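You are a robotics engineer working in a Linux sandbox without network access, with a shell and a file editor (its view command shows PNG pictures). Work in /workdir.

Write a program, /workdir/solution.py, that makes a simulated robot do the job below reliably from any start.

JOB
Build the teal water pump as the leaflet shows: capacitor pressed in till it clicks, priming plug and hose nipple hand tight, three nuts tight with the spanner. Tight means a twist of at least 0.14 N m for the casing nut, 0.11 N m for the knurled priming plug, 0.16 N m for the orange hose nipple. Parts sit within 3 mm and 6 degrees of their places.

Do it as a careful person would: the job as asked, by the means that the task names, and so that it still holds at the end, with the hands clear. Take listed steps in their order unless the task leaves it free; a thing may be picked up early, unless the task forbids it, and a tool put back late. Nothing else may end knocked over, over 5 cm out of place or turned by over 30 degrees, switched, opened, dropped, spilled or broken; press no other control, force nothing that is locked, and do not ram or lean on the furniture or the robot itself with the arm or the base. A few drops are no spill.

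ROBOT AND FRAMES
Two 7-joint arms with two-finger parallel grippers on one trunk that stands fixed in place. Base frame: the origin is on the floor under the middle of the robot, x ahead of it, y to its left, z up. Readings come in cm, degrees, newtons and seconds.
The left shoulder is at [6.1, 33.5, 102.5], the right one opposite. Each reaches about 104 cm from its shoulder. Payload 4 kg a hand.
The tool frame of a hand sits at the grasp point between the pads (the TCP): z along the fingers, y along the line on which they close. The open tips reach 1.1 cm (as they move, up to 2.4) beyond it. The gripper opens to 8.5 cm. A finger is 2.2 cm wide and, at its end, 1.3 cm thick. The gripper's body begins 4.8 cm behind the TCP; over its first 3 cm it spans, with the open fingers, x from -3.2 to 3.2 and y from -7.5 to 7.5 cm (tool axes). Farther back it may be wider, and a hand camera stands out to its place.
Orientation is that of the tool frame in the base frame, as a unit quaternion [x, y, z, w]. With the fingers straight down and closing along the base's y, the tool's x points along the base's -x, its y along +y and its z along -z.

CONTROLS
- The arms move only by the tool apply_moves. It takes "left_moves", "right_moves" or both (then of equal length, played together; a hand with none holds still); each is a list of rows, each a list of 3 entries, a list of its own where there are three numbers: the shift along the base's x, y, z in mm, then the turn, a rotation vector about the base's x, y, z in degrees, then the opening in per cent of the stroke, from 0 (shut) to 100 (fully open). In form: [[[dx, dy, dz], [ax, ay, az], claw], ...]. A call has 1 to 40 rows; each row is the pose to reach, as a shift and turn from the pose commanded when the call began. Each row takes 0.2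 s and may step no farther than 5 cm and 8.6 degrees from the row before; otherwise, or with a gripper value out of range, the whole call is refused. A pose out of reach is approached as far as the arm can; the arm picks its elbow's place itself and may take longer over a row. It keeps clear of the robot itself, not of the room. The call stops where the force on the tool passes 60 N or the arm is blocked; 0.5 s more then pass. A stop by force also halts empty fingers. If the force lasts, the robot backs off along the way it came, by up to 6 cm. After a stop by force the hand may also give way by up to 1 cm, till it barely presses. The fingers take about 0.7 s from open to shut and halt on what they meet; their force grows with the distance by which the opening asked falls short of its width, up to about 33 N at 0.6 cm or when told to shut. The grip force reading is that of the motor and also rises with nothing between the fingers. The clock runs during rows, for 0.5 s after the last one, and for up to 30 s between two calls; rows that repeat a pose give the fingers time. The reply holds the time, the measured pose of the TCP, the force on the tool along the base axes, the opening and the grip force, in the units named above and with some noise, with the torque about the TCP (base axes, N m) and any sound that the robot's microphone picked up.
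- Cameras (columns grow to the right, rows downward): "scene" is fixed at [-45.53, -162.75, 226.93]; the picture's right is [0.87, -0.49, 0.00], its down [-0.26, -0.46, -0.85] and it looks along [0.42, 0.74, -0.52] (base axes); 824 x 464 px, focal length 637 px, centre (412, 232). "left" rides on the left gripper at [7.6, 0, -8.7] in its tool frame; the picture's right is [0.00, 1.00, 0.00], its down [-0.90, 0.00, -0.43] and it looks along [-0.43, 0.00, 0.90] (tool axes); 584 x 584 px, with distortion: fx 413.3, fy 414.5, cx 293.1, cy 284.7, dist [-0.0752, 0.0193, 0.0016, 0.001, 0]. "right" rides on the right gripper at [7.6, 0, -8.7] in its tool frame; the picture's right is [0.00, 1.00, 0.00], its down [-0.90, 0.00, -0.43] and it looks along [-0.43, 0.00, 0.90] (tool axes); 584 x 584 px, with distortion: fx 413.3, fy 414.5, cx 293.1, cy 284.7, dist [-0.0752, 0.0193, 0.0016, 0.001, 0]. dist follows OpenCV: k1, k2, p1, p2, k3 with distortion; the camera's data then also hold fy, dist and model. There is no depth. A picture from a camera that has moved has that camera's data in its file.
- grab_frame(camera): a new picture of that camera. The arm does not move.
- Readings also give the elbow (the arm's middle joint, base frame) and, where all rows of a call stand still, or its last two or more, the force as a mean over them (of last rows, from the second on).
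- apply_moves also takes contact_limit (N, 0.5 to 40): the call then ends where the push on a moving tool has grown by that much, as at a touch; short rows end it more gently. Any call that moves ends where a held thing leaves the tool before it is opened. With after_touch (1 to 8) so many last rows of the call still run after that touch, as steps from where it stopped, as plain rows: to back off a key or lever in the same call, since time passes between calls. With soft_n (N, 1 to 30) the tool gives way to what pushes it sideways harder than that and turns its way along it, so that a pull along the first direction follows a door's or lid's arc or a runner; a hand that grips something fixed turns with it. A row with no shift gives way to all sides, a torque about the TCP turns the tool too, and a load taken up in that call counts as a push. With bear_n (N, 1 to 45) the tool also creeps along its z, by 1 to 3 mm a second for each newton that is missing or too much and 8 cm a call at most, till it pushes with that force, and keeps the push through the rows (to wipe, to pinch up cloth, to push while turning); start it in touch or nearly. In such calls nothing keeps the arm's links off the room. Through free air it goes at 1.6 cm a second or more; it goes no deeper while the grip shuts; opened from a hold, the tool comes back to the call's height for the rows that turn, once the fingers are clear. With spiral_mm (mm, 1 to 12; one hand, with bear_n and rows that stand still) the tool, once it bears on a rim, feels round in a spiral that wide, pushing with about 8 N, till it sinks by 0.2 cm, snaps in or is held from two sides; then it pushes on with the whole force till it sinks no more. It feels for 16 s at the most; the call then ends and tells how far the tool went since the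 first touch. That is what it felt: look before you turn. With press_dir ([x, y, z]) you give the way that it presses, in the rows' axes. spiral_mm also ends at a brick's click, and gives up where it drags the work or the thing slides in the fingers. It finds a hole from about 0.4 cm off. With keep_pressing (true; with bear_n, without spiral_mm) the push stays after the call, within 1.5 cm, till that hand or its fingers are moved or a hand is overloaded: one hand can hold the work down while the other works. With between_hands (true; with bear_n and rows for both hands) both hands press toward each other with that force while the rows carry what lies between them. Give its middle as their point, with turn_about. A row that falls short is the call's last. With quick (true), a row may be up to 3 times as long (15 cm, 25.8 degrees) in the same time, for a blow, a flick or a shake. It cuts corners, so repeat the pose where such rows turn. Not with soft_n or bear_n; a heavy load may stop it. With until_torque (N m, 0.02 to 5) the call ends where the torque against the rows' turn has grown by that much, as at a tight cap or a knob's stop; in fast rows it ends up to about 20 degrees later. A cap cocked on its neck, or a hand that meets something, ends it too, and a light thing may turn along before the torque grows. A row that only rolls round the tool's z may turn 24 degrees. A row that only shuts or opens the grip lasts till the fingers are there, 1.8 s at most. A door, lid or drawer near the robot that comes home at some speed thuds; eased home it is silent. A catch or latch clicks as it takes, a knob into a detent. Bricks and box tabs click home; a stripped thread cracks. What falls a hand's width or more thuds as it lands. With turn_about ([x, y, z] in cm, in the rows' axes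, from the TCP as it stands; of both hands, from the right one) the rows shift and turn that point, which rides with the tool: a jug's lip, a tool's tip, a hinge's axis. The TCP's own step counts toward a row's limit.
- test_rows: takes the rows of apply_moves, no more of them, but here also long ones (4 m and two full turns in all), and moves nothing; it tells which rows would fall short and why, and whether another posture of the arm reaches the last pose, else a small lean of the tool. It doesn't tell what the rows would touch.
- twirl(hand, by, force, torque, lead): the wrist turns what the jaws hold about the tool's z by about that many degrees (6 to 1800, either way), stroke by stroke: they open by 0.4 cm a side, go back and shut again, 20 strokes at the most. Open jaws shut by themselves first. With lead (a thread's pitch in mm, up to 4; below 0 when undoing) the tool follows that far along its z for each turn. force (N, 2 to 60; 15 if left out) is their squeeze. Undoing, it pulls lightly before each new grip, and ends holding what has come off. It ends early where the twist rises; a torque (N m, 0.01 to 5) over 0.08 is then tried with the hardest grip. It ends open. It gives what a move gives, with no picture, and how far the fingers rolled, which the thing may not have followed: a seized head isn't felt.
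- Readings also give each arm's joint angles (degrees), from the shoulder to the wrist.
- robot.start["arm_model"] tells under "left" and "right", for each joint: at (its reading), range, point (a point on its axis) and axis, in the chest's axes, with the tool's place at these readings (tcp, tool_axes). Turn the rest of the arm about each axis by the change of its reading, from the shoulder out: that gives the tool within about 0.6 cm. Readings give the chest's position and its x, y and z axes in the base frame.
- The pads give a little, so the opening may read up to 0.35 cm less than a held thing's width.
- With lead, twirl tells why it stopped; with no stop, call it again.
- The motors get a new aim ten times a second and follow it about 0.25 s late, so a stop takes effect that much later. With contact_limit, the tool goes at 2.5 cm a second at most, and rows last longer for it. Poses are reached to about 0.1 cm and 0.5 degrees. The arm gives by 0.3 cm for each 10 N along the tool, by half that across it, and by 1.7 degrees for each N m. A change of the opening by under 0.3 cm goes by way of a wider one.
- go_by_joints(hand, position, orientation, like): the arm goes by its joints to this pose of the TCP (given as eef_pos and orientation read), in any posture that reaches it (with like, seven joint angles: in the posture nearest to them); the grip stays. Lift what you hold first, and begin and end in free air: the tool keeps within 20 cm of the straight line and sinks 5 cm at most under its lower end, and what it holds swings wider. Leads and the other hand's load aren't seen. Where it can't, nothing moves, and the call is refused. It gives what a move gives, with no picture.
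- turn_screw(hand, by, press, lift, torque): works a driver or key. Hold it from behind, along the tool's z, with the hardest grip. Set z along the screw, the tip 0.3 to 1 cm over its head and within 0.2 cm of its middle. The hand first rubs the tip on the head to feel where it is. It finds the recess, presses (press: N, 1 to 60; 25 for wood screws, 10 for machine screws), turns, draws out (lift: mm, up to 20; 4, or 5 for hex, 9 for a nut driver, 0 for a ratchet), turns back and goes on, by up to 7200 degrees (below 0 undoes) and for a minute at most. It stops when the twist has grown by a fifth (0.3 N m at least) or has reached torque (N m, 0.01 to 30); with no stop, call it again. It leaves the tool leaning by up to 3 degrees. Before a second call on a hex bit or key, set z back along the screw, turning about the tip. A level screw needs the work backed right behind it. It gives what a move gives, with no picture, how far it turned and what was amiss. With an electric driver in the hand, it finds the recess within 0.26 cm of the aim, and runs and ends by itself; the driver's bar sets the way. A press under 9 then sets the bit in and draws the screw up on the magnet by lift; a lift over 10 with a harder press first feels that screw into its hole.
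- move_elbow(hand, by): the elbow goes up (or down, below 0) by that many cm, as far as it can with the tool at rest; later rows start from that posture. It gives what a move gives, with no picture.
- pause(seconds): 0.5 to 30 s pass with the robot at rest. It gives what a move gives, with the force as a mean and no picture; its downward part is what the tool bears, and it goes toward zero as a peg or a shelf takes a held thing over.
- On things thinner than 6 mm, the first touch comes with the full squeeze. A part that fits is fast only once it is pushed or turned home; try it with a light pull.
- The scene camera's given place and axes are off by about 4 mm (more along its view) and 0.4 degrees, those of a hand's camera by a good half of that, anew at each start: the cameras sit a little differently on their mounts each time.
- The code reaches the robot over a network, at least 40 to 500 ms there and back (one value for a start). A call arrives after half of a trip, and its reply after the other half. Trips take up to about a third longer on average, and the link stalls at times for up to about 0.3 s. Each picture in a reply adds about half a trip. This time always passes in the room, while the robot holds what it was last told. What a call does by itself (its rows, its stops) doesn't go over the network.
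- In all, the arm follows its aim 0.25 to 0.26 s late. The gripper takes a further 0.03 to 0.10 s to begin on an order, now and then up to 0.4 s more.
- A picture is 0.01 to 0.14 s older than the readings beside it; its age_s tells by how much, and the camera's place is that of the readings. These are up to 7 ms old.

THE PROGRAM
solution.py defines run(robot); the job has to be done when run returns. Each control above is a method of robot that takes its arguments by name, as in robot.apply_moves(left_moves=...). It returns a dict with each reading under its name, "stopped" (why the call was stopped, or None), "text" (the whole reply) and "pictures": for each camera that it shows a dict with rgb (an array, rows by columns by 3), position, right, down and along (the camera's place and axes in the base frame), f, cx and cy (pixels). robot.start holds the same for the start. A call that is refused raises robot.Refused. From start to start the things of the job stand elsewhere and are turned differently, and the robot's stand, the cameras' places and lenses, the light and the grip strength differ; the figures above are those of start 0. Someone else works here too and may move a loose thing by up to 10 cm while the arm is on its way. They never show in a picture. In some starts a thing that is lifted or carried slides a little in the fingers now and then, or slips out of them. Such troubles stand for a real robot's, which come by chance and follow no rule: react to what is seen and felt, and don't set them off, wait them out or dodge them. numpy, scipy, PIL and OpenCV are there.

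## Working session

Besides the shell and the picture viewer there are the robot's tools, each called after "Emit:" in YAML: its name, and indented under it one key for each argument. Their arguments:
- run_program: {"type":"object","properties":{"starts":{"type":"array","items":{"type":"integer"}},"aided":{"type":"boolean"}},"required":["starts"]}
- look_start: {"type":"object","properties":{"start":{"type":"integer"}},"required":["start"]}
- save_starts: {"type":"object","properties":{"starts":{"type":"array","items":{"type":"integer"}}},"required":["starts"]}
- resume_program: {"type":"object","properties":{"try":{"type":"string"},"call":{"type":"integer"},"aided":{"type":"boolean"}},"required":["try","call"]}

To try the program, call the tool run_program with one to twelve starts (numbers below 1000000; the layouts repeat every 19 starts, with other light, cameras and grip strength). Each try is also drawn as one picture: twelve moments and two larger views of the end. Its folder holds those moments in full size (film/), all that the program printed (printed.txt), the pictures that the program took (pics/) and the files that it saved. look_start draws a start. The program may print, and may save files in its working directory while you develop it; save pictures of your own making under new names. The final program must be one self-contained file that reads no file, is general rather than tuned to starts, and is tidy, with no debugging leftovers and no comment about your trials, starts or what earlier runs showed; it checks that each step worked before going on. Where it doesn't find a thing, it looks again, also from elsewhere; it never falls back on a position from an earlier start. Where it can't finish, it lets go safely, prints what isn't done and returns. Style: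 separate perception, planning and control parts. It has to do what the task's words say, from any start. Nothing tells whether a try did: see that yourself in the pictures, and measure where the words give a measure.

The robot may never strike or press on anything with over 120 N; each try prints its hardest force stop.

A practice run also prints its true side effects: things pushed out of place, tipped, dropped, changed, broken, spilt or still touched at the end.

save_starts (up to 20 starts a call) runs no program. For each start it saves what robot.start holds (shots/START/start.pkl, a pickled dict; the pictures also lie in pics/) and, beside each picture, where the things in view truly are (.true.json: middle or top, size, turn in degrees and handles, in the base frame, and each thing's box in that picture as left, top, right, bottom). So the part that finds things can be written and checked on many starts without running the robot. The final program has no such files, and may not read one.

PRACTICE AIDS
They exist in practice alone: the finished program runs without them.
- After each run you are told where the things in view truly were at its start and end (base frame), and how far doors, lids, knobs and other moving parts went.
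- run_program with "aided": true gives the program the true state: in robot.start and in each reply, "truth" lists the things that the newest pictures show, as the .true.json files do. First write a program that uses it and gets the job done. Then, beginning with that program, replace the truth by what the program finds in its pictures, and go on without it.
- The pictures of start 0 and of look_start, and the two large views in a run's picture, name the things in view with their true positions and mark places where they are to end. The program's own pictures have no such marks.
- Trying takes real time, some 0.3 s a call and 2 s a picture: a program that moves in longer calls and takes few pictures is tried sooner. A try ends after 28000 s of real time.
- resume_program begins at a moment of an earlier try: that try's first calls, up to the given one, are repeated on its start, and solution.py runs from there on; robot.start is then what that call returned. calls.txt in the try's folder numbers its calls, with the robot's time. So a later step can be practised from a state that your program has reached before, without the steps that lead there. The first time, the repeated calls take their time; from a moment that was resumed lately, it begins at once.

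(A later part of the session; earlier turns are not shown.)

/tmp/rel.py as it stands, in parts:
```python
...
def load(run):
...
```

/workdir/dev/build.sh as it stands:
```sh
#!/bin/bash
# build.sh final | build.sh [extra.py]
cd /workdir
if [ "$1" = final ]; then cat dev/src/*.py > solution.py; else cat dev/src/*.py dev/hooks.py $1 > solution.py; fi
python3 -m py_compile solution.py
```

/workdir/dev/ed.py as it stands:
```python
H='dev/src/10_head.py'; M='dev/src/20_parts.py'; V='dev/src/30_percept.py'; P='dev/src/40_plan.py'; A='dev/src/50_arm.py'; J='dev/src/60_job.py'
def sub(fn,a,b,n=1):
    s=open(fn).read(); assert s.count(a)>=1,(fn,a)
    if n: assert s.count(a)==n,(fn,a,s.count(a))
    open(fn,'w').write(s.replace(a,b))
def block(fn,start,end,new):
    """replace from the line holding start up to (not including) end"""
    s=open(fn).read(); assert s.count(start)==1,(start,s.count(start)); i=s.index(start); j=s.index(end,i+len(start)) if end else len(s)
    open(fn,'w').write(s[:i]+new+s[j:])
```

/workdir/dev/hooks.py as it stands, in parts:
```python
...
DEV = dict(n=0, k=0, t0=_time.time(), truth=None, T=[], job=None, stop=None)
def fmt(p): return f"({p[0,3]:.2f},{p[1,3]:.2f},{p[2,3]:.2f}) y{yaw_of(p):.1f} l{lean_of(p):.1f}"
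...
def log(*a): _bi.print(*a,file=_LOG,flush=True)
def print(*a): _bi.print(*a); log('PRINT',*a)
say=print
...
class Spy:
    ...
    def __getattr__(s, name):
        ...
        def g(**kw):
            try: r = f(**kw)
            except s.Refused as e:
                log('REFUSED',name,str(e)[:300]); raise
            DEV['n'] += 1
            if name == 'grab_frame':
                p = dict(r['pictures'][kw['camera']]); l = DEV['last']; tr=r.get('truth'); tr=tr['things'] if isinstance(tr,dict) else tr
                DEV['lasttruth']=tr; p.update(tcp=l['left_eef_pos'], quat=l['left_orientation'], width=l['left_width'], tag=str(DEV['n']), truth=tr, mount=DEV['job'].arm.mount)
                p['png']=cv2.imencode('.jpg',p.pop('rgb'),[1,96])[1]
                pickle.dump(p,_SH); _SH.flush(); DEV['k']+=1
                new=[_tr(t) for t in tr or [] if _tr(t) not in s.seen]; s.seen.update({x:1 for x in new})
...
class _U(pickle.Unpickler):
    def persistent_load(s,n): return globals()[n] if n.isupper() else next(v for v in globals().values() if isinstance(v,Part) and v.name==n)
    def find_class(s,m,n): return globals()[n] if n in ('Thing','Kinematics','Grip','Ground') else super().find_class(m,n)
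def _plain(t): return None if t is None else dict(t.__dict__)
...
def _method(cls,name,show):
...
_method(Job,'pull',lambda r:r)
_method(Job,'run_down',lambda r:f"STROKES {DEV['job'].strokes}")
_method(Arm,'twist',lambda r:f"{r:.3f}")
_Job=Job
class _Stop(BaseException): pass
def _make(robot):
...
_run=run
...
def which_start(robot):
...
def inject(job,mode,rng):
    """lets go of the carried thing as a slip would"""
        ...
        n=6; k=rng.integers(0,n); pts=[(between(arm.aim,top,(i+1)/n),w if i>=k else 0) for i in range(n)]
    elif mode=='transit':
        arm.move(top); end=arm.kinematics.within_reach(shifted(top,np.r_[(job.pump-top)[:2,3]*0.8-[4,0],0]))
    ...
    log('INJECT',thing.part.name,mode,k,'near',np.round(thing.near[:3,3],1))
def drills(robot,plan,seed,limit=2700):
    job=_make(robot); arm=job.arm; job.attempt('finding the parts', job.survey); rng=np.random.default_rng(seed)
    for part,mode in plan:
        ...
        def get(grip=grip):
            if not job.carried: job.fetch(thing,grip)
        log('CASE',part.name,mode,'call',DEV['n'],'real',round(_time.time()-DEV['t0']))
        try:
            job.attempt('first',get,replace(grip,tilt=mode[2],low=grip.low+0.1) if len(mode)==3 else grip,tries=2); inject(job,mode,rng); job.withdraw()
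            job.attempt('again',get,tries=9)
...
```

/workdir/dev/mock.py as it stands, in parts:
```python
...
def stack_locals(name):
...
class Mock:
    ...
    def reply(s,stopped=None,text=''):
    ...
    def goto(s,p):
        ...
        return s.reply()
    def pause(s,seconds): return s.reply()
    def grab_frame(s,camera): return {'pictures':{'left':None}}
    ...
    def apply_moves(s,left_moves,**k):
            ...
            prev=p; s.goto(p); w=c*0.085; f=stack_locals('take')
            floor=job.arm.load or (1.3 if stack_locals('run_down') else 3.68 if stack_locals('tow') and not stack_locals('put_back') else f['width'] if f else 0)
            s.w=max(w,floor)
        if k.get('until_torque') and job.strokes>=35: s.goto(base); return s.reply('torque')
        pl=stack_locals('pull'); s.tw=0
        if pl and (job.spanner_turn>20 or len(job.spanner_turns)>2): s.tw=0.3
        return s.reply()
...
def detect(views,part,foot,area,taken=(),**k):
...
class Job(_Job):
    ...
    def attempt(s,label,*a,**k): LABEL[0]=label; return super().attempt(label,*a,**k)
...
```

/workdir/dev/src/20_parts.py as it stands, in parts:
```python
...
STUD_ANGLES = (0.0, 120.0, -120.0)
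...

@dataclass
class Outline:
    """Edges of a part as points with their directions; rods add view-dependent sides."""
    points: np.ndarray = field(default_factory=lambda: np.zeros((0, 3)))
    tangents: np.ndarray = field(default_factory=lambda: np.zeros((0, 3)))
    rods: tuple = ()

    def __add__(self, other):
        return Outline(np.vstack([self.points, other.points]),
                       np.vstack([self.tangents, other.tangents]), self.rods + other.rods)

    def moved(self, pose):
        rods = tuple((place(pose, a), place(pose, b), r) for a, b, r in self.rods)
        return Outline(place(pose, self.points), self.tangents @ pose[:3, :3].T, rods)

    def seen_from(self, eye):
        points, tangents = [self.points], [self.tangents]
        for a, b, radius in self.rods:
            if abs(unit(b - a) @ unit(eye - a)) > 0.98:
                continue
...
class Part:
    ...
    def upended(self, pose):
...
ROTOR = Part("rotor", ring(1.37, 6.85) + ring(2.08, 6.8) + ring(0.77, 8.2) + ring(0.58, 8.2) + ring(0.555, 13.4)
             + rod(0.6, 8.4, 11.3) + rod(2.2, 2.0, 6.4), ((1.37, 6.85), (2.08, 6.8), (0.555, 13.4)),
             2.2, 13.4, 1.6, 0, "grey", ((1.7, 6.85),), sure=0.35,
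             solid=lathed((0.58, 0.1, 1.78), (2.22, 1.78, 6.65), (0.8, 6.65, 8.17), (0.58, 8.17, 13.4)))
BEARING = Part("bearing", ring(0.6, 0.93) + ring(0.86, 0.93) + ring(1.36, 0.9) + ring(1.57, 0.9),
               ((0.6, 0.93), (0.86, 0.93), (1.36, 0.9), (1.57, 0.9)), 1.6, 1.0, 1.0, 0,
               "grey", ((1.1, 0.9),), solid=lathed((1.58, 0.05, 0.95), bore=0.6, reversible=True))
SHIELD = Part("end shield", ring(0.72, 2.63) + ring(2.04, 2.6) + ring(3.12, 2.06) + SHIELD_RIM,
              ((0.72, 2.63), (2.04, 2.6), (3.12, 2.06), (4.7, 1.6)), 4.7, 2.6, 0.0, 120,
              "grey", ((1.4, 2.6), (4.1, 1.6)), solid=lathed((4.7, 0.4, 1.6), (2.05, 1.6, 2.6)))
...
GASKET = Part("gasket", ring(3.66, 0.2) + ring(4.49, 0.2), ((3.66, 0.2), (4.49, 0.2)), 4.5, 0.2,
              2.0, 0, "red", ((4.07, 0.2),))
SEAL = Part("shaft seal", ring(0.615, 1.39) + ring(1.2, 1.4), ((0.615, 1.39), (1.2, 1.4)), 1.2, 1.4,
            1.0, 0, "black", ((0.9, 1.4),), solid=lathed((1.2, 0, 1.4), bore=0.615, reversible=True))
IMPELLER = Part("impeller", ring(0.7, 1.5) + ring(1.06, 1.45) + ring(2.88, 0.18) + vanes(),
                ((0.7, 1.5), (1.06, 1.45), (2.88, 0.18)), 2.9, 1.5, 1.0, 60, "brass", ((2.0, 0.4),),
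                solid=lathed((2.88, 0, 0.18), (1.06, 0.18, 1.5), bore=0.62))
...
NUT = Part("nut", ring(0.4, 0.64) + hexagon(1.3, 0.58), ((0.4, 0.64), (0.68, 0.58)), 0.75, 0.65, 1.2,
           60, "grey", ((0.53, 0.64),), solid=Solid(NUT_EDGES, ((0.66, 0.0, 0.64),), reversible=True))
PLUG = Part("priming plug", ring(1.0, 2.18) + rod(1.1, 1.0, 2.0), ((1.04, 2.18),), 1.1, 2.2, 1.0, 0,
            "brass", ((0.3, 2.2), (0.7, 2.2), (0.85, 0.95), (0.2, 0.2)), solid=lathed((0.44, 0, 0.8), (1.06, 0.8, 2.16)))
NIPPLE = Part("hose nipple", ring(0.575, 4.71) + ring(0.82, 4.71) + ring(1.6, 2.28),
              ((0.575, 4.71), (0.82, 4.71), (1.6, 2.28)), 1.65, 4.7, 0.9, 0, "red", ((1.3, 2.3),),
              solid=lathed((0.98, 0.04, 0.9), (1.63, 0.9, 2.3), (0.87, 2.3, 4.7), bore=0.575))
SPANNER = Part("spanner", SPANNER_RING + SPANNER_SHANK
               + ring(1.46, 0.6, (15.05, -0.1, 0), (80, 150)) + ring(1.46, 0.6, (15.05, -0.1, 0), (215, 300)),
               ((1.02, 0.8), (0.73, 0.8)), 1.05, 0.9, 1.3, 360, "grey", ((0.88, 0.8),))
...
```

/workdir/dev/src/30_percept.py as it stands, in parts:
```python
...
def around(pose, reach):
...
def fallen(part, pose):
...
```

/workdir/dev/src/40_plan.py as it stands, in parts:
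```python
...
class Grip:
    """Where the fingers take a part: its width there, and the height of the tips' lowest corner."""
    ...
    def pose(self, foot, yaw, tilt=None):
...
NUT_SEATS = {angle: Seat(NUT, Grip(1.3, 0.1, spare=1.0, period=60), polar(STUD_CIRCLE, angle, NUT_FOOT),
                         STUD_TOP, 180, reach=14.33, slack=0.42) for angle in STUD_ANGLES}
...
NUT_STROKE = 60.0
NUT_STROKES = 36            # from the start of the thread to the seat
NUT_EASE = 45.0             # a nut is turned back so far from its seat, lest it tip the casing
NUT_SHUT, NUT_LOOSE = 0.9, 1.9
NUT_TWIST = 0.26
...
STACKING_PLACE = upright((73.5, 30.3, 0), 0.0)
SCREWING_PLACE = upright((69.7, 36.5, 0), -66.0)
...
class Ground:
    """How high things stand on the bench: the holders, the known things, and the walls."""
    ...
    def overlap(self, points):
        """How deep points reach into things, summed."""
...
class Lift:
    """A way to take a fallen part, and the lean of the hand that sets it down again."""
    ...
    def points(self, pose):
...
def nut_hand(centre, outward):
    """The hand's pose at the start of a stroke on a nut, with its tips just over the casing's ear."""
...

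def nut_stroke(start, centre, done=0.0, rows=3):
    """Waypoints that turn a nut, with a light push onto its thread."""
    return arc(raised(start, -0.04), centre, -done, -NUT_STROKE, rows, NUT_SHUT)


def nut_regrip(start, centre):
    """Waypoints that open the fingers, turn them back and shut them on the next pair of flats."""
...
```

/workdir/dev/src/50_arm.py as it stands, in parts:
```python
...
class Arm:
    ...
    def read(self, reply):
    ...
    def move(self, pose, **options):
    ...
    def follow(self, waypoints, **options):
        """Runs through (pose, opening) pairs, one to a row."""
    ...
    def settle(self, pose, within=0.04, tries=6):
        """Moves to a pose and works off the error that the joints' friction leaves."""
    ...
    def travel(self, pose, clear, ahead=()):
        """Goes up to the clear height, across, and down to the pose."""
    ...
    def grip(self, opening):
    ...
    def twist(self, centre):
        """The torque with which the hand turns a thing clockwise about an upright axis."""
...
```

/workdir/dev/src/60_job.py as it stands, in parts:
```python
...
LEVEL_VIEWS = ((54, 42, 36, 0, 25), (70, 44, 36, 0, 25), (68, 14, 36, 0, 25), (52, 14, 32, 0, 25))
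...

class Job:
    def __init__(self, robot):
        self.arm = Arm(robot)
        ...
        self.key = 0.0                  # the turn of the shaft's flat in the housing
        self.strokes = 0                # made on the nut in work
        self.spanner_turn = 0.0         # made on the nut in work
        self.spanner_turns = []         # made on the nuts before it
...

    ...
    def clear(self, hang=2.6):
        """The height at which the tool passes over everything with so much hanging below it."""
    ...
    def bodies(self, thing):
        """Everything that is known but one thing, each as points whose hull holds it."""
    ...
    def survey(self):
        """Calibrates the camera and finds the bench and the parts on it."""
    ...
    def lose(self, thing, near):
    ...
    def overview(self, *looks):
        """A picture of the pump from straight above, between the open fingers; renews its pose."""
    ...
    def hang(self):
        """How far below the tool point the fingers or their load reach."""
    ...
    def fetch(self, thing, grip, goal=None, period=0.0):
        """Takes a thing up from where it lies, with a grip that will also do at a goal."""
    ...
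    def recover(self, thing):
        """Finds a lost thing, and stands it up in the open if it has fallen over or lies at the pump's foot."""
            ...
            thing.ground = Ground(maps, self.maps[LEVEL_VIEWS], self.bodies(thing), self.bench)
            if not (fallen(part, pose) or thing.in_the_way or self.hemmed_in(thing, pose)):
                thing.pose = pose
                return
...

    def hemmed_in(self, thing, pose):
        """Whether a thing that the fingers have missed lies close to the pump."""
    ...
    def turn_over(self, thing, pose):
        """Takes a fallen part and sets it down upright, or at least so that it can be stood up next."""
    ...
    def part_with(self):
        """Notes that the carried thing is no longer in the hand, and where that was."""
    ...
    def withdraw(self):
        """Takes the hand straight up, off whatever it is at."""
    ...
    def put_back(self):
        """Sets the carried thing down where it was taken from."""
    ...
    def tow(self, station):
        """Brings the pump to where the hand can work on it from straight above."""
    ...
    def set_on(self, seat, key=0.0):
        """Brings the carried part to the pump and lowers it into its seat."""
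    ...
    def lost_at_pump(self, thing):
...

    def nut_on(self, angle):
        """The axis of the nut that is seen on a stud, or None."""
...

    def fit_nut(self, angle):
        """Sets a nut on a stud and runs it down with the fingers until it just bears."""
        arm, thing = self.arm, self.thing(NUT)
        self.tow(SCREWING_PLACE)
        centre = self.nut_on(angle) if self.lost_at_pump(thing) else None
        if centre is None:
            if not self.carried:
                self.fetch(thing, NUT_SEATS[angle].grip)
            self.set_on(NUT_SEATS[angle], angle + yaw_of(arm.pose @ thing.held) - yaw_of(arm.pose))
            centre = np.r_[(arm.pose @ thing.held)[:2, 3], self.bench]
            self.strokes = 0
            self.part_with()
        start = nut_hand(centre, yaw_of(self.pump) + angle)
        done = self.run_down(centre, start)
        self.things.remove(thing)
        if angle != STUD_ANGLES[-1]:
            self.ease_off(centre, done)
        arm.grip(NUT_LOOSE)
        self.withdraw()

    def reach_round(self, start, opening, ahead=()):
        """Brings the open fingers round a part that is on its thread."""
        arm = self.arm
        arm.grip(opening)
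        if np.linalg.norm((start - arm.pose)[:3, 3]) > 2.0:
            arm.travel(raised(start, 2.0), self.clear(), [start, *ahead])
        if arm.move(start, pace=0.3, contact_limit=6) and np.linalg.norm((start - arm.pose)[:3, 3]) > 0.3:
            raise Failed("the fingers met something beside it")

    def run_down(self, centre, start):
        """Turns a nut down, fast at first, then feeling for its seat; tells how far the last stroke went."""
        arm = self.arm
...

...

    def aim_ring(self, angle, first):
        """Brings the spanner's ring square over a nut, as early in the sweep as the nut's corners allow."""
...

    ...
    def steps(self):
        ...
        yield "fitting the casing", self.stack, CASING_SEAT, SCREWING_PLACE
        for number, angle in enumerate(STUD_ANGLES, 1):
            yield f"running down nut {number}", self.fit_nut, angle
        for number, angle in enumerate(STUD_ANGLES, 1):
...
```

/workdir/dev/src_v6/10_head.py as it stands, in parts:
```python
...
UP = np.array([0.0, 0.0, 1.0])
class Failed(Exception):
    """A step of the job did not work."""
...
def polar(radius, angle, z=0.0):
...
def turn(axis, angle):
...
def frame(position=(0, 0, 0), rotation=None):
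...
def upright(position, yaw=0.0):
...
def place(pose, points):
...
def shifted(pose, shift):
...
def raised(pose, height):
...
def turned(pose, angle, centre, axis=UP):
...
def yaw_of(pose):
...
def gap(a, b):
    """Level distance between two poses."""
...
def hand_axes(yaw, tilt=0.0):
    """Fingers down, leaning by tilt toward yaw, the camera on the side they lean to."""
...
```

```bash
cd /workdir; cat > /tmp/e2.py <<'E'
exec(open('dev/ed.py').read())
sub(J,'''            if not (fallen(part, pose) or thing.in_the_way or self.hemmed_in(thing, pose)):
''','''            thing.in_the_way &= part is not SHIELD or fallen(part, pose)
            if not (fallen(part, pose) or thing.in_the_way or self.hemmed_in(thing, pose)):
''')
sub(J,'''class Job:
    def __init__''','''@dataclass
class Thread:
    """A nut on its stud."""
    axis: np.ndarray
    outward: float              # the direction from the pump's middle to the stud
    turn: float = 0.0           # how far the fingers have turned the nut
    firm: bool = False

    @property
    def phase(self):
        """How far into a stroke the fingers lie on its flats."""
        return (self.turn + NUT_STROKE / 2) % NUT_STROKE

    def hand(self, phase=0.0):
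        return turned(nut_hand(self.axis, self.outward), -phase, self.axis)


class Job:
    def __init__''')
sub(J,"        self.strokes = 0                # made on the nut in work\n","        self.threads = {}               # by the angle of the stud\n")
block(J,"    def fit_nut(self, angle):","    def reach_round(",'''    def fit_nut(self, angle):
        """Sets a nut on a stud and runs it down with the fingers to just over the casing."""
        arm, thing = self.arm, self.thing(NUT)
        self.tow(SCREWING_PLACE)
        if self.lost_at_pump(thing) and self.nut_shows(angle):
            turn_so_far = self.threads[angle].turn if angle in self.threads else 0.0
            self.threads[angle] = Thread(self.stud(angle), yaw_of(self.pump) + angle, turn_so_far)
        else:
            if not self.carried:
                self.fetch(thing, NUT_SEATS[angle].grip)
            self.set_on(NUT_SEATS[angle], angle + yaw_of(arm.pose @ thing.held) - yaw_of(arm.pose))
            self.threads[angle] = Thread(np.r_[(arm.pose @ thing.held)[:2, 3], self.bench], yaw_of(self.pump) + angle)
            self.part_with()
        self.turn_nut(self.threads[angle], NUT_RUN)
        self.things.remove(thing)

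    def snug_nuts(self):
        """Turns the nuts down in turn, a little at a time, so that the casing doesn't tip."""
        self.overview()
        for angle, thread in self.threads.items():
            if gap(frame(thread.axis), frame(self.stud(angle))) > 0.2:
                thread.axis, thread.outward = self.stud(angle), yaw_of(self.pump) + angle
        for more, thread in itertools.product(NUT_ROUNDS, self.threads.values()):
            if not thread.firm and thread.turn < NUT_RUN + more:
                self.turn_nut(thread, NUT_RUN + more)
        if not all(thread.firm for thread in self.threads.values()):
            for thread in self.threads.values():
                thread.turn -= NUT_ROUNDS[-1] * (not thread.firm)
            raise Failed("a nut doesn't take the thread")

''')
block(J,"    def nut_on(self, angle):","    def fit_nut(",'''    def nut_shows(self, angle):
        """Looks whether there is a nut on a stud."""
        view = self.overview()
        stud = frame(self.stud(angle, 14.0))
        found = detect([view], NUT, stud[2, 3], around(stud, 0.6), count=2, rise=0.4)
        return bool(found) and found[0][1] > NUT.sure

''')
block(J,"    def run_down(self, centre, start):","    def aim_ring(",'''    def turn_nut(self, thread, goal):
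        """Turns a nut with the fingers until it is firm or has gone so far in all; near its seat it feels its way."""
        arm, start, axis = self.arm, thread.hand(), thread.axis
        self.reach_round(thread.hand(thread.phase), NUT_LOOSE, [start, thread.hand(NUT_STROKE)])
        arm.move(thread.hand(thread.phase))
        arm.grip(NUT_SHUT)
        twists = [0.0]
        while thread.turn < goal and not thread.firm:
            if arm.pose[2, 3] > start[2, 3] + 0.14:
                arm.grip(NUT_LOOSE)
                arm.settle(raised(thread.hand(thread.phase), -0.03), 0.05, 2)
                arm.grip(NUT_SHUT)
            if abs(arm.width - 1.35) > 0.3:
                raise Failed("it is not between the fingers")
            if thread.turn < NUT_RUN - 7 * NUT_STROKE:
                strokes = 1 if thread.phase else 4
                if arm.follow((nut_stroke(start, axis, thread.phase) + nut_regrip(start, axis)) * strokes, quick=True):
                    raise Failed("the fingers met something beside the nut")
                thread.turn += strokes * NUT_STROKE - thread.phase
                continue
            near = NUT_RUN <= thread.turn < NUT_RUN + NUT_ROUNDS[-2] or twists[-1] > 0.05
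            end = min(thread.phase + (5.0 if near else 30.0), thread.phase + goal - thread.turn, NUT_STROKE)
            stroke = nut_stroke(start, axis, thread.phase, end, 1 + int((end - thread.phase) / 7.6))
            arm.follow(stroke + stroke[-1:] * 2)
            thread.turn += end - thread.phase
            twists.append(arm.twist(axis))
            thread.firm = min(twists[-2:]) > 0.05 and sum(twists[-2:]) > NUT_FIRM * 2
            if end == NUT_STROKE and thread.turn < goal and not thread.firm:
                arm.follow(nut_regrip(start, axis), quick=True)
        arm.grip(NUT_LOOSE)
        self.withdraw()

''')
sub(J,'''        for number, angle in enumerate(STUD_ANGLES, 1):
            yield f"tightening nut''','''        yield "turning the nuts finger tight", self.snug_nuts
        for number, angle in enumerate(STUD_ANGLES, 1):
            yield f"tightening nut''')
block(P,"NUT_STROKES = 36","NUT_SHUT, NUT_LOOSE",'''NUT_RUN = 2160.0            # the turn from the start of the thread to just over the casing
NUT_ROUNDS = (15.0, 30.0, 45.0, 75.0, 900.0)    # how far beyond that the nuts are brought, one after the other
NUT_FIRM = 0.075
''')
sub(P,'''def nut_stroke(start, centre, done=0.0, rows=3):''','''def nut_stroke(start, centre, begin=0.0, end=NUT_STROKE, rows=3):''')
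sub(P,"centre, -done, -NUT_STROKE, rows, NUT_SHUT)","centre, -begin, -end, rows, NUT_SHUT)")
E
python3 /tmp/e2.py; sed -n 70,100p dev/mock.py; grep -h PROBE runs/031_start{3,13,8}/log.txt | cut -c1-150 | head; awk '/STEP 9/{f=1} f&&/twist/{printf "%s ",$2}' runs/031_start13/log.txt | cut -c1-300; grep "twist" runs/031_start13/log.txt | awk '{printf "%s ",$2}' | cut -c1-420
```

```text
    if key not in CORNER: CORNER[key]=np.random.uniform(0,60)
    return sp,stud,CORNER[key]
_cg=choose_grasp
def choose_grasp(k,g,p,*a):
    r=_cg(k,g,p,*a)
    if r[1]!=g.tilt: print('lean',LABEL[0],r,end='; ')
    return r
JOB=[None]; LABEL=['']; CORNER={}
_Job=Job
class Job(_Job):
    def __init__(s,r): super().__init__(r); JOB[0]=s
    def attempt(s,label,*a,**k): LABEL[0]=label; return super().attempt(label,*a,**k)
    def pull(s,c,last):
        r=super().pull(c,last); CORNER[(len(s.spanner_turns),)]=yaw_of(s.arm.aim@s.carried.held); return r
for k in [a for a in sys.argv[1:] if a!="-v"]:
    m=Mock(k); CORNER.clear(); t=time.time(); print('start',k,len(m.world),end=': '); run(m); print('   calls',m.n,'rows',m.rows,'elbow',round(m.elbow,1),'wrist',m.wrist,'stretch',m.stretch,JOB[0].spanner_turns,'cpu',round(time.time()-t),flush=True)
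PRINT PROBE bare total 2172 [0, 0, 0, 3, 3, 9, 13] [(87.9, -132.0)] pump -64
PRINT PROBE P total 2322 [3, 3, 4, 7, 5, 7, 8] [(87.8, 75.0)] pump -65
PRINT PROBE w total 2328 [1, 6, 6, 1, 7, 7, 8] [(87.8, 69.0)] pump -66
-0.013 -0.016 -0.030 -0.015 0.017 0.002 -0.006 0.015 0.004 -0.001 -0.010 0.005 0.049 0.035 0.001 -0.011 0.008 0.033 -0.009 0.003 0.013 0.001 0.011 -0.014 0.034 -0.002 0.014 0.017 -0.006 -0.020 -0.002 0.012 -0.023 0.046 -0.016 0.003 -0.011 -0.022 0.021 0.030 0.017 0.024 0.012 -0.011 0.014 -0.014 0.022 0.008 -0.007 -0.003 0.020 -0.004 0.015 0.042 0.008 0.008 0.003 0.001 0.034 0.036 0.093 0.136 
```

```bash
cd /workdir; timeout 560 python3 dev/studies.py "end shield,casing" $(ls runs | grep -E "^0(29|30|31)" | while read r; do grep -q -E "study (end shield|casing)" runs/$r/log.txt && echo $r; done)
```

```text
start10 47 end shield [67.9, 49.9, 75.3] t 180 -> err [ 0.7 -0.7  0. ] lean 180 s0.81 was s0.49 21s
start10 52 end shield [67.9, 49.9, 75.3] t 180 -> err [ 0.7 -0.7  0.1] lean 180 s0.83 was s0.50 19s
start15 130 casing [75.7, 23.3, 84.7] t 83 -> err [-0.7 -2.6 -2.6] lean 30 s0.07 was s0.04 10s
start15 168 casing [71.9, 17.9, 77.5] t 137 -> err [5.5 9.9 1.3] lean 2 s0.13 was s0.11 10s
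start4 28 end shield [71.9, 44.9, 75.3] t 0 -> err [-1.1  0.  -0. ] lean 0 s0.82 was s0.82 21s
start5 54 casing [82.6, 14.1, 77.1] t 0 -> err [-1.2  0.5  0.1] lean 0 s0.66 was s0.67 10s
start9 98 end shield [71.6, 44.6, 75.3] t 0 -> err [-1. -0.  0.] lean 0 s0.83 was s0.83 22s
start10 97 casing [79.5, 16.4, 77.1] t 0 -> err [-1.   0.9  0.1] lean 0 s0.67 was s0.68 10s
start10 109 end shield [71.6, 44.8, 75.3] t 0 -> err [-1.   0.   0.1] lean 0 s0.84 was s0.84 21s
start9 143 end shield [71.5, 44.6, 75.3] t 0 -> err [-0.9 -0.1 -0. ] lean 0 s0.83 was s0.83 19s
start1 27 end shield [71.0, 42.1, 75.3] t 0 -> err [-0.9  0.   0.1] lean 0 s0.84 was s0.84 17s
start1 35 end shield [78.3, 42.0, 75.3] t 0 -> err [-0.9  0.   0. ] lean 0 s0.82 was s0.83 19s
start12 26 end shield [75.6, 44.2, 75.3] t 0 -> err [-1.  -0.   0.1] lean 0 s0.82 was s0.82 18s
start6 35 end shield [64.3, 36.9, 75.7] t 163 -> err [-0.4 -0.9  0.3] lean 163 s0.71 was s0.26 20s
start6 47 end shield [64.3, 36.9, 75.7] t 163 -> err [-0.4 -0.9  0.2] lean 163 s0.72 was s0.17 16s
```

```bash
cd /workdir; cp dev/e.py dev/e031.py; cat > /tmp/e3.py <<'E'
exec(open('dev/ed.py').read())
K='dev/hooks.py'; Mk='dev/mock.py'
sub(K,'''_method(Job,'run_down',lambda r:f"STROKES {DEV['job'].strokes}")''','''_method(Job,'turn_nut',lambda r:f"THREADS {[(t.turn,t.firm) for t in DEV['job'].threads.values()]} real {_time.time()-DEV['t0']:.0f}")
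_method(Job,'make_room',lambda r:f"ROOM {fmt(DEV['job'].pump)}")
_method(Job,'topple',lambda r:"TOPPLED")''')
sub(K,"('Thing','Kinematics','Grip','Ground')","('Thing','Kinematics','Grip','Ground','Thread')")
sub(K,"            DEV['n'] += 1\n            if name ==","            DEV['n'] += 1\n            if _time.time()-DEV['t0']>DEV.get('limit',1e9): raise _Stop()\n            if name ==")
sub(K,"    elif mode=='transit':",'''    elif mode in ('corner','foot'):
        side=1 if yaw_of(job.pump)>-30 else -1; r=thing.part.radius
        local,yaw=((-6.3-0.3*r,side*(3.4+0.7*r),0),-45*side) if mode=='corner' else (polar(7.0+r,side*95),-75*side)
        pose=frame(place(job.pump,local)+UP*(3.0+job.hang()),hand_axes(yaw_of(job.pump)+yaw,52)); pose=shifted(pose,-1.0*pose[:3,2]*[1,1,0])
        arm.travel(pose,job.clear(9),[pose]); k=0; pts=[(pose,w+0.6)]
    elif mode=='transit':''')
sub(K,"def drills(robot,plan,seed,limit=2700):\n    job=_make(robot); arm=job.arm; job.attempt('finding the parts', job.survey); rng=np.random.default_rng(seed)",
'''def invert(job,thing):
    global shield_lifts
    keep=shield_lifts; pose=thing.pose
    def fake(p):
        for yaw in STUD_ANGLES: yield Lift(p@Grip(4.15,2.08,-4).pose(np.zeros(3),yaw),4.15,86,0)
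    shield_lifts=fake; thing.ground=Ground(job.maps[LEVEL_VIEWS],job.maps[LEVEL_VIEWS],job.bodies(thing),job.bench)
    try: job.turn_over(thing,pose)
    finally: shield_lifts=keep; thing.shun=(); thing.misses=0
    log('INJECT invert')
def drills(robot,plan,seed,limit=2700,station=None):
    job=_make(robot); arm=job.arm; rng=np.random.default_rng(seed)
    for s in job.steps()[:2]: job.attempt(*s)
    if station is not None: job.attempt('tow',job.tow,station)''')
sub(K,"            if not job.carried: job.fetch(thing,grip)\n        log('CASE'","            job.tow(job.station)\n            if not job.carried: job.fetch(thing,grip)\n        log('CASE'")
sub(K,"inject(job,mode,rng); job.withdraw()","(job.put_back(),invert(job,thing)) if mode=='invert' else inject(job,mode,rng); job.withdraw()")
sub(Mk,"stack_locals('run_down') else 3.68 if stack_locals('tow') and not stack_locals('put_back') else","stack_locals('turn_nut') else 3.68 if stack_locals('haul') else")
sub(Mk,"        if k.get('until_torque') and job.strokes>=35: s.goto(base); return s.reply('torque')\n        pl=stack_locals('pull'); s.tw=0\n","        pl=stack_locals('pull'); s.tw=0; tn=stack_locals('turn_nut')\n        if tn and tn['thread'].turn>2195: s.tw=0.1\n")
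sub(Mk,"    def pause(s,seconds)","    def move_elbow(s,**k): print('ELBOW',LABEL[0]); return s.reply()\n    def pause(s,seconds)")
E
python3 /tmp/e3.py; cat > dev/e.py <<'E'
PLANS={
 3:([(SHIELD,'invert'),(SHIELD,'invert'),(IMPELLER,'foot'),(SHIELD,'transit'),(SHIELD,'invert')],None),
 7:([(SHIELD,'invert'),(SEAL,'corner'),(SHIELD,'invert'),(BEARING,'foot'),(SHIELD,'transit')],None),
 9:([(NUT,'corner'),(ROTOR,'foot'),(NIPPLE,'foot'),(IMPELLER,'transit'),(GASKET,'transit')],None),
 5:([(PLUG,'corner'),(NUT,'foot'),(NIPPLE,'corner'),(PLUG,'rise'),(SPANNER,'transit')],SCREWING_PLACE),
}
def body(robot):
    k=which_start(robot); log('START',k); DEV['limit']=6000
    if k in PLANS: DEV['limit']=5000; return drills(robot,PLANS[k][0],k,4200,PLANS[k][1])
    variant='B' if int(sum(robot.start['left_eef_pos'])*100)%8<3 else 'A'; say('VARIANT',variant)
    if variant=='B':
        f=_Job.turn_nut
        def g(s,thread,goal): return f(s,thread,goal+30 if goal==NUT_RUN and len(s.threads)==1 else goal)
        _Job.turn_nut=g
    _run(robot)
DEV['body']=body
E
dev/build.sh dev/e.py; python3 dev/mock.py 1 2 & python3 dev/mock.py 5 11; wait
```

```text
start 5 15: The pump is built.
   calls 736 rows 3810 elbow 38.2 wrist (np.float64(55.3), 'fitting the casing') stretch (72.3, 'turning the nuts finger tight') [24.0, 24.0, 24.0, 3.0, 3.0] cpu 39
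start 1 15: The pump is built.
   calls 751 rows 3871 elbow 38.3 wrist (np.float64(55.3), 'fitting the casing') stretch (72.3, 'turning the nuts finger tight') [24.0, 24.0, 24.0, 3.0, 3.0] cpu 39
start 11 15: The pump is built.
   calls 737 rows 3811 elbow 38.9 wrist (np.float64(56.0), 'fitting the gasket') stretch (72.2, 'turning the nuts finger tight') [24.0, 24.0, 24.0, 3.0, 3.0] cpu 37
start 2 15: running down nut 3: it was not where it had been
The pump is built.
   calls 745 rows 3861 elbow 38.3 wrist (np.float64(55.3), 'fitting the casing') stretch (72.3, 'turning the nuts finger tight') [24.0, 24.0, 24.0, 3.0, 3.0] cpu 38
```

```bash
cd /workdir; cat > /tmp/t.py <<'E'
import sys; sys.argv=sys.argv[:1]
exec(open('dev/mock.py').read())
maps={k:[(i.astype(np.float32),c) for i,c in v] for k,v in pickle.load(open('runs/031_start6/maps.pkl','rb')).items()}
it=itertools.cycle(maps[LEVEL_VIEWS])
def bench_map(v,b): return next(it)
def show(name):
    f=globals()[name]
    def g(*a):
        t=time.time(); r=f(*a)
        print('   ',name,fmt(r.grasp)+f' set {r.tilt}' if name=='choose_lift' else fmt(r),f'{time.time()-t:.0f}s',end=' ')
        if name=='choose_lift': print('overlap %.1f'%a[3].overlap(r.points(r.grasp)),end='')
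        print(); return r
    globals()[name]=g
show('choose_lift'); show('choose_spot')
def case(part,poses,misses=0,station=STACKING_PLACE):
    m=Mock(6); job=Job(m); job.survey(); job.maps=maps; job.tow(station); thing=job.thing(part); print(part.name,fmt(poses[0]))
    seq=list(poses); job.search=lambda t: seq.pop(0) if len(seq)>1 else seq[0]
    job.lose(thing,poses[0]); thing.misses=misses
    try: job.recover(thing); print('   pump',fmt(job.pump)); job.tow(job.station); print('   ok near',np.round(thing.near[:3,3],1),'pump',fmt(job.pump),'elbow',round(m.elbow,1),'wrist',m.wrist)
    except Failed as e: print('   FAILED',e)
up=upright((68,48,74))
p=pickle.load(open('/tmp/p2.pkl','rb'))
case(SHIELD,[p,up]); case(SHIELD,[p,p,up],1)
for x,y,a in ((68,50,0),(76,44,40),(80,45,80),(60,25,20),(66,20,60)): case(SHIELD,[SHIELD.upended(upright((x,y,74),a)),up])
c=upright((67,34.2,74)); case(NUT,[c,c,upright((68,48,74))],1)
c=frame(place(SCREWING_PLACE,(-6.6,-4.2,75.05)),turn([1,0,0],90)); case(PLUG,[c,c,upright((62,24,74))],1,SCREWING_PLACE)
E
python3 /tmp/t.py
```

```text
end shield (64.29,35.96,77.20) yaw 66.8 lean 163.0
    choose_lift (64.29,38.97,78.46) yaw 176.1 lean 176.7 set 73 3s overlap 0.0
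    choose_spot (63.41,6.44,79.20) yaw 20.0 lean 107.0 2s 
   pump (73.50,30.30,74.00) yaw -0.0 lean 0.0
   ok near [60.4  8.5 77.9] pump (73.50,30.30,74.00) yaw -0.0 lean 0.0 elbow 35.9 wrist (np.float64(44.0), '')
end shield (64.29,35.96,77.20) yaw 66.8 lean 163.0
    choose_lift (64.29,38.97,78.46) yaw 176.1 lean 176.7 set 73 6s overlap 0.0
    choose_spot (63.41,6.44,79.20) yaw 20.0 lean 107.0 3s 
   pump (80.50,30.30,74.00) yaw -0.0 lean 0.0
   ok near [60.4  8.5 77.9] pump (73.50,30.30,74.00) yaw -0.0 lean 0.0 elbow 35.9 wrist (np.float64(44.0), '')
end shield (68.00,50.00,76.60) yaw 0.0 lean 180.0
    choose_lift (65.34,51.46,77.81) yaw -130.0 lean 160.0 set 73 0s overlap 0.9
    choose_spot (63.41,6.44,79.20) yaw 20.0 lean 107.0 2s 
   pump (73.50,30.30,74.00) yaw -0.0 lean 0.0
   ok near [60.4  8.5 77.9] pump (73.50,30.30,74.00) yaw -0.0 lean 0.0 elbow 36.1 wrist (np.float64(44.0), '')
end shield (76.00,44.00,76.60) yaw 40.0 lean 180.0
    choose_lift (76.62,46.93,77.78) yaw 160.0 lean 166.0 set 79 0s overlap 0.9
    choose_spot (63.45,6.46,79.02) yaw 20.0 lean 101.0 3s 
   pump (73.50,30.30,74.00) yaw -0.0 lean 0.0
   ok near [60.4  8.5 77.9] pump (73.50,30.30,74.00) yaw -0.0 lean 0.0 elbow 36.4 wrist (np.float64(49.6), '')
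end shield (80.00,45.00,76.60) yaw 80.0 lean 180.0
    choose_lift (78.15,47.36,77.78) yaw -150.0 lean 166.0 set 79 1s overlap 0.0
    choose_spot (63.45,6.46,79.03) yaw 20.0 lean 101.0 3s 
   pump (73.50,30.30,74.00) yaw -0.0 lean 0.0
   ok near [60.4  8.5 77.9] pump (73.50,30.30,74.00) yaw -0.0 lean 0.0 elbow 36.5 wrist (np.float64(44.0), '')
end shield (60.00,25.00,76.60) yaw 20.0 lean 180.0
    choose_lift (62.85,24.07,77.78) yaw -100.0 lean 166.0 set 79 0s overlap 0.0
    choose_spot (61.42,12.04,79.02) yaw 20.0 lean 101.0 2s 
JOINT LIMIT  [  56.   62.    9.  111.  107.   69. -175.]
JOINT LIMIT  [  56.   63.    9.  110.  107.   69. -176.]
JOINT LIMIT  [  56.   64.    9.  110.  107.   69. -176.]
JOINT LIMIT  [  56.   65.    9.  110.  107.   69. -177.]
JOINT LIMIT  [  56.   65.    9.  109.  107.   70. -177.]
JOINT LIMIT  [  56.   67.    9.  108.  107.   70. -178.]
JOINT LIMIT  [  56.   69.    9.  107.  107.   70. -179.]
JOINT LIMIT  [  56.   69.    9.  107.  107.   70. -179.]
JOINT LIMIT  [  56.   69.    9.  107.  107.   70. -179.]
JOINT LIMIT  [  56.   69.    9.  107.  107.   70. -179.]
JOINT LIMIT  [  56.   69.    9.  107.  107.   70. -179.]
JOINT LIMIT  [  56.   70.    9.  107.  107.   70. -179.]
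JOINT LIMIT  [  56.   70.    9.  107.  107.   70. -179.]
JOINT LIMIT  [  56.   70.    9.  107.  107.   70. -179.]
JOINT LIMIT  [  56.   70.    9.  107.  107.   70. -179.]
JOINT LIMIT  [  56.   70.    9.  107.  107.   70. -179.]
JOINT LIMIT  [  56.   70.    9.  107.  107.   70. -179.]
JOINT LIMIT  [  56.   70.    9.  107.  107.   70. -180.]
JOINT LIMIT  [  56.   70.    9.  107.  107.   70. -180.]
JOINT LIMIT  [  56.   70.    9.  107.  107.   70. -180.]
JOINT LIMIT  [  56.   71.    9.  107.  107.   70. -180.]
JOINT LIMIT  [  56.   71.    9.  107.  107.   70. -180.]
JOINT LIMIT  [  56.   71.    9.  107.  107.   70. -180.]
JOINT LIMIT  [  56.   71.    9.  107.  107.   70. -180.]
JOINT LIMIT  [  56.   71.    9.  107.  107.   70. -180.]
JOINT LIMIT  [  56.   71.    9.  106.  107.   70. -180.]
JOINT LIMIT  [  56.   71.    9.  106.  107.   70. -180.]
JOINT LIMIT  [  56.   71.    9.  106.  107.   70. -180.]
JOINT LIMIT  [  56.   71.    9.  106.  107.   70. -180.]
JOINT LIMIT  [  56.   72.    9.  106.  107.   70. -180.]
JOINT LIMIT  [  56.   72.    9.  106.  107.   70. -180.]
JOINT LIMIT  [  56.   72.    9.  106.  107.   70. -180.]
JOINT LIMIT  [  56.   72.    9.  106.  107.   71. -180.]
JOINT LIMIT  [  56.   72.    9.  106.  107.   71. -180.]
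JOINT LIMIT  [  56.   72.    9.  106.  107.   71. -180.]
JOINT LIMIT  [  56.   72.    9.  106.  107.   71. -180.]
JOINT LIMIT  [  56.   72.    9.  106.  107.   71. -180.]
JOINT LIMIT  [  56.   72.    8.  106.  107.   71. -180.]
JOINT LIMIT  [  56.   72.    8.  106.  106.   71. -180.]
JOINT LIMIT  [  56.   72.    8.  107.  106.   71. -180.]
JOINT LIMIT  [  57.   72.    8.  107.  106.   71. -181.]
JOINT LIMIT  [  57.   72.    8.  107.  106.   71. -181.]
JOINT LIMIT  [  57.   72.    8.  107.  105.   72. -181.]
JOINT LIMIT  [  57.   71.    8.  107.  105.   72. -181.]
JOINT LIMIT  [  58.   71.    7.  108.  105.   72. -181.]
JOINT LIMIT  [  58.   71.    7.  108.  104.   72. -181.]
JOINT LIMIT  [  58.   71.    7.  108.  104.   72. -181.]
JOINT LIMIT  [  59.   71.    7.  108.  104.   72. -181.]
JOINT LIMIT  [  59.   71.    7.  108.  104.   73. -181.]
JOINT LIMIT  [  59.   67.    7.  111.  103.   72. -179.]
JOINT LIMIT  [  59.   63.    7.  112.  103.   72. -176.]
   pump (73.50,30.30,74.00) yaw -0.0 lean 0.0
   ok near [60.4  8.5 77.9] pump (73.50,30.30,74.00) yaw -0.0 lean 0.0 elbow 35.9 wrist (np.float64(44.0), '')
end shield (66.00,20.00,76.60) yaw 60.0 lean 180.0
    choose_lift (66.10,17.00,77.78) yaw -170.0 lean 166.0 set 79 1s overlap 0.0
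    choose_spot (61.42,12.04,79.03) yaw 20.0 lean 101.0 2s 
JOINT LIMIT  [  56.   62.    9.  111.  107.   69. -175.]
JOINT LIMIT  [  56.   63.    9.  110.  107.   69. -176.]
JOINT LIMIT  [  56.   64.    9.  110.  107.   69. -176.]
JOINT LIMIT  [  56.   65.    9.  110.  107.   69. -177.]
JOINT LIMIT  [  56.   65.    9.  109.  107.   70. -177.]
JOINT LIMIT  [  56.   67.    9.  108.  107.   70. -178.]
JOINT LIMIT  [  56.   69.    9.  107.  107.   70. -179.]
JOINT LIMIT  [  56.   69.    9.  107.  107.   70. -179.]
JOINT LIMIT  [  56.   69.    9.  107.  107.   70. -179.]
JOINT LIMIT  [  56.   69.    9.  107.  107.   70. -179.]
JOINT LIMIT  [  56.   69.    9.  107.  107.   70. -179.]
JOINT LIMIT  [  56.   70.    9.  107.  107.   70. -179.]
JOINT LIMIT  [  56.   70.    9.  107.  107.   70. -179.]
JOINT LIMIT  [  56.   70.    9.  107.  107.   70. -179.]
JOINT LIMIT  [  56.   70.    9.  107.  107.   70. -179.]
JOINT LIMIT  [  56.   70.    9.  107.  107.   70. -179.]
JOINT LIMIT  [  56.   70.    9.  107.  107.   70. -179.]
JOINT LIMIT  [  56.   70.    9.  107.  107.   70. -180.]
JOINT LIMIT  [  56.   70.    9.  107.  107.   70. -180.]
JOINT LIMIT  [  56.   70.    9.  107.  107.   70. -180.]
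JOINT LIMIT  [  56.   71.    9.  107.  107.   70. -180.]
JOINT LIMIT  [  56.   71.    9.  107.  107.   70. -180.]
JOINT LIMIT  [  56.   71.    9.  107.  107.   70. -180.]
JOINT LIMIT  [  56.   71.    9.  107.  107.   70. -180.]
JOINT LIMIT  [  56.   71.    9.  107.  107.   70. -180.]
JOINT LIMIT  [  56.   71.    9.  106.  107.   70. -180.]
JOINT LIMIT  [  56.   71.    9.  106.  107.   70. -180.]
JOINT LIMIT  [  56.   71.    9.  106.  107.   70. -180.]
JOINT LIMIT  [  56.   71.    9.  106.  107.   70. -180.]
JOINT LIMIT  [  56.   72.    9.  106.  107.   70. -180.]
JOINT LIMIT  [  56.   72.    9.  106.  107.   70. -180.]
JOINT LIMIT  [  56.   72.    9.  106.  107.   70. -180.]
JOINT LIMIT  [  56.   72.    9.  106.  107.   71. -180.]
JOINT LIMIT  [  56.   72.    9.  106.  107.   71. -180.]
JOINT LIMIT  [  56.   72.    9.  106.  107.   71. -180.]
JOINT LIMIT  [  56.   72.    9.  106.  107.   71. -180.]
JOINT LIMIT  [  56.   72.    9.  106.  107.   71. -180.]
JOINT LIMIT  [  56.   72.    8.  106.  107.   71. -180.]
JOINT LIMIT  [  56.   72.    8.  106.  106.   71. -180.]
JOINT LIMIT  [  56.   72.    8.  107.  106.   71. -180.]
JOINT LIMIT  [  57.   72.    8.  107.  106.   71. -181.]
JOINT LIMIT  [  57.   72.    8.  107.  106.   71. -181.]
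JOINT LIMIT  [  57.   72.    8.  107.  105.   72. -181.]
JOINT LIMIT  [  57.   71.    8.  107.  105.   72. -181.]
JOINT LIMIT  [  58.   71.    7.  108.  105.   72. -181.]
JOINT LIMIT  [  58.   71.    7.  108.  104.   72. -181.]
JOINT LIMIT  [  58.   71.    7.  108.  104.   72. -181.]
JOINT LIMIT  [  59.   71.    7.  108.  104.   72. -181.]
JOINT LIMIT  [  59.   71.    7.  108.  104.   73. -181.]
JOINT LIMIT  [  59.   67.    7.  111.  103.   72. -179.]
JOINT LIMIT  [  59.   63.    7.  112.  103.   72. -176.]
   pump (73.50,30.30,74.00) yaw -0.0 lean 0.0
   ok near [60.4  8.5 77.9] pump (73.50,30.30,74.00) yaw -0.0 lean 0.0 elbow 35.9 wrist (np.float64(44.0), '')
nut (67.00,34.20,74.00) yaw 0.0 lean 0.0
   FAILED it lies out of the arm's reach
priming plug (63.18,40.82,75.05) yaw 0.0 lean 90.0
    choose_lift (63.18,39.72,77.17) yaw 0.0 lean 180.0 set 0 1s overlap 6.2
    choose_spot (58.50,10.38,77.18) yaw 0.0 lean 180.0 2s 
   pump (72.55,30.11,74.00) yaw -66.0 lean 0.0
   ok near [58.5 10.4 74.3] pump (69.70,36.50,74.00) yaw -66.0 lean 0.0 elbow 36.4 wrist (np.float64(57.8), '')
```

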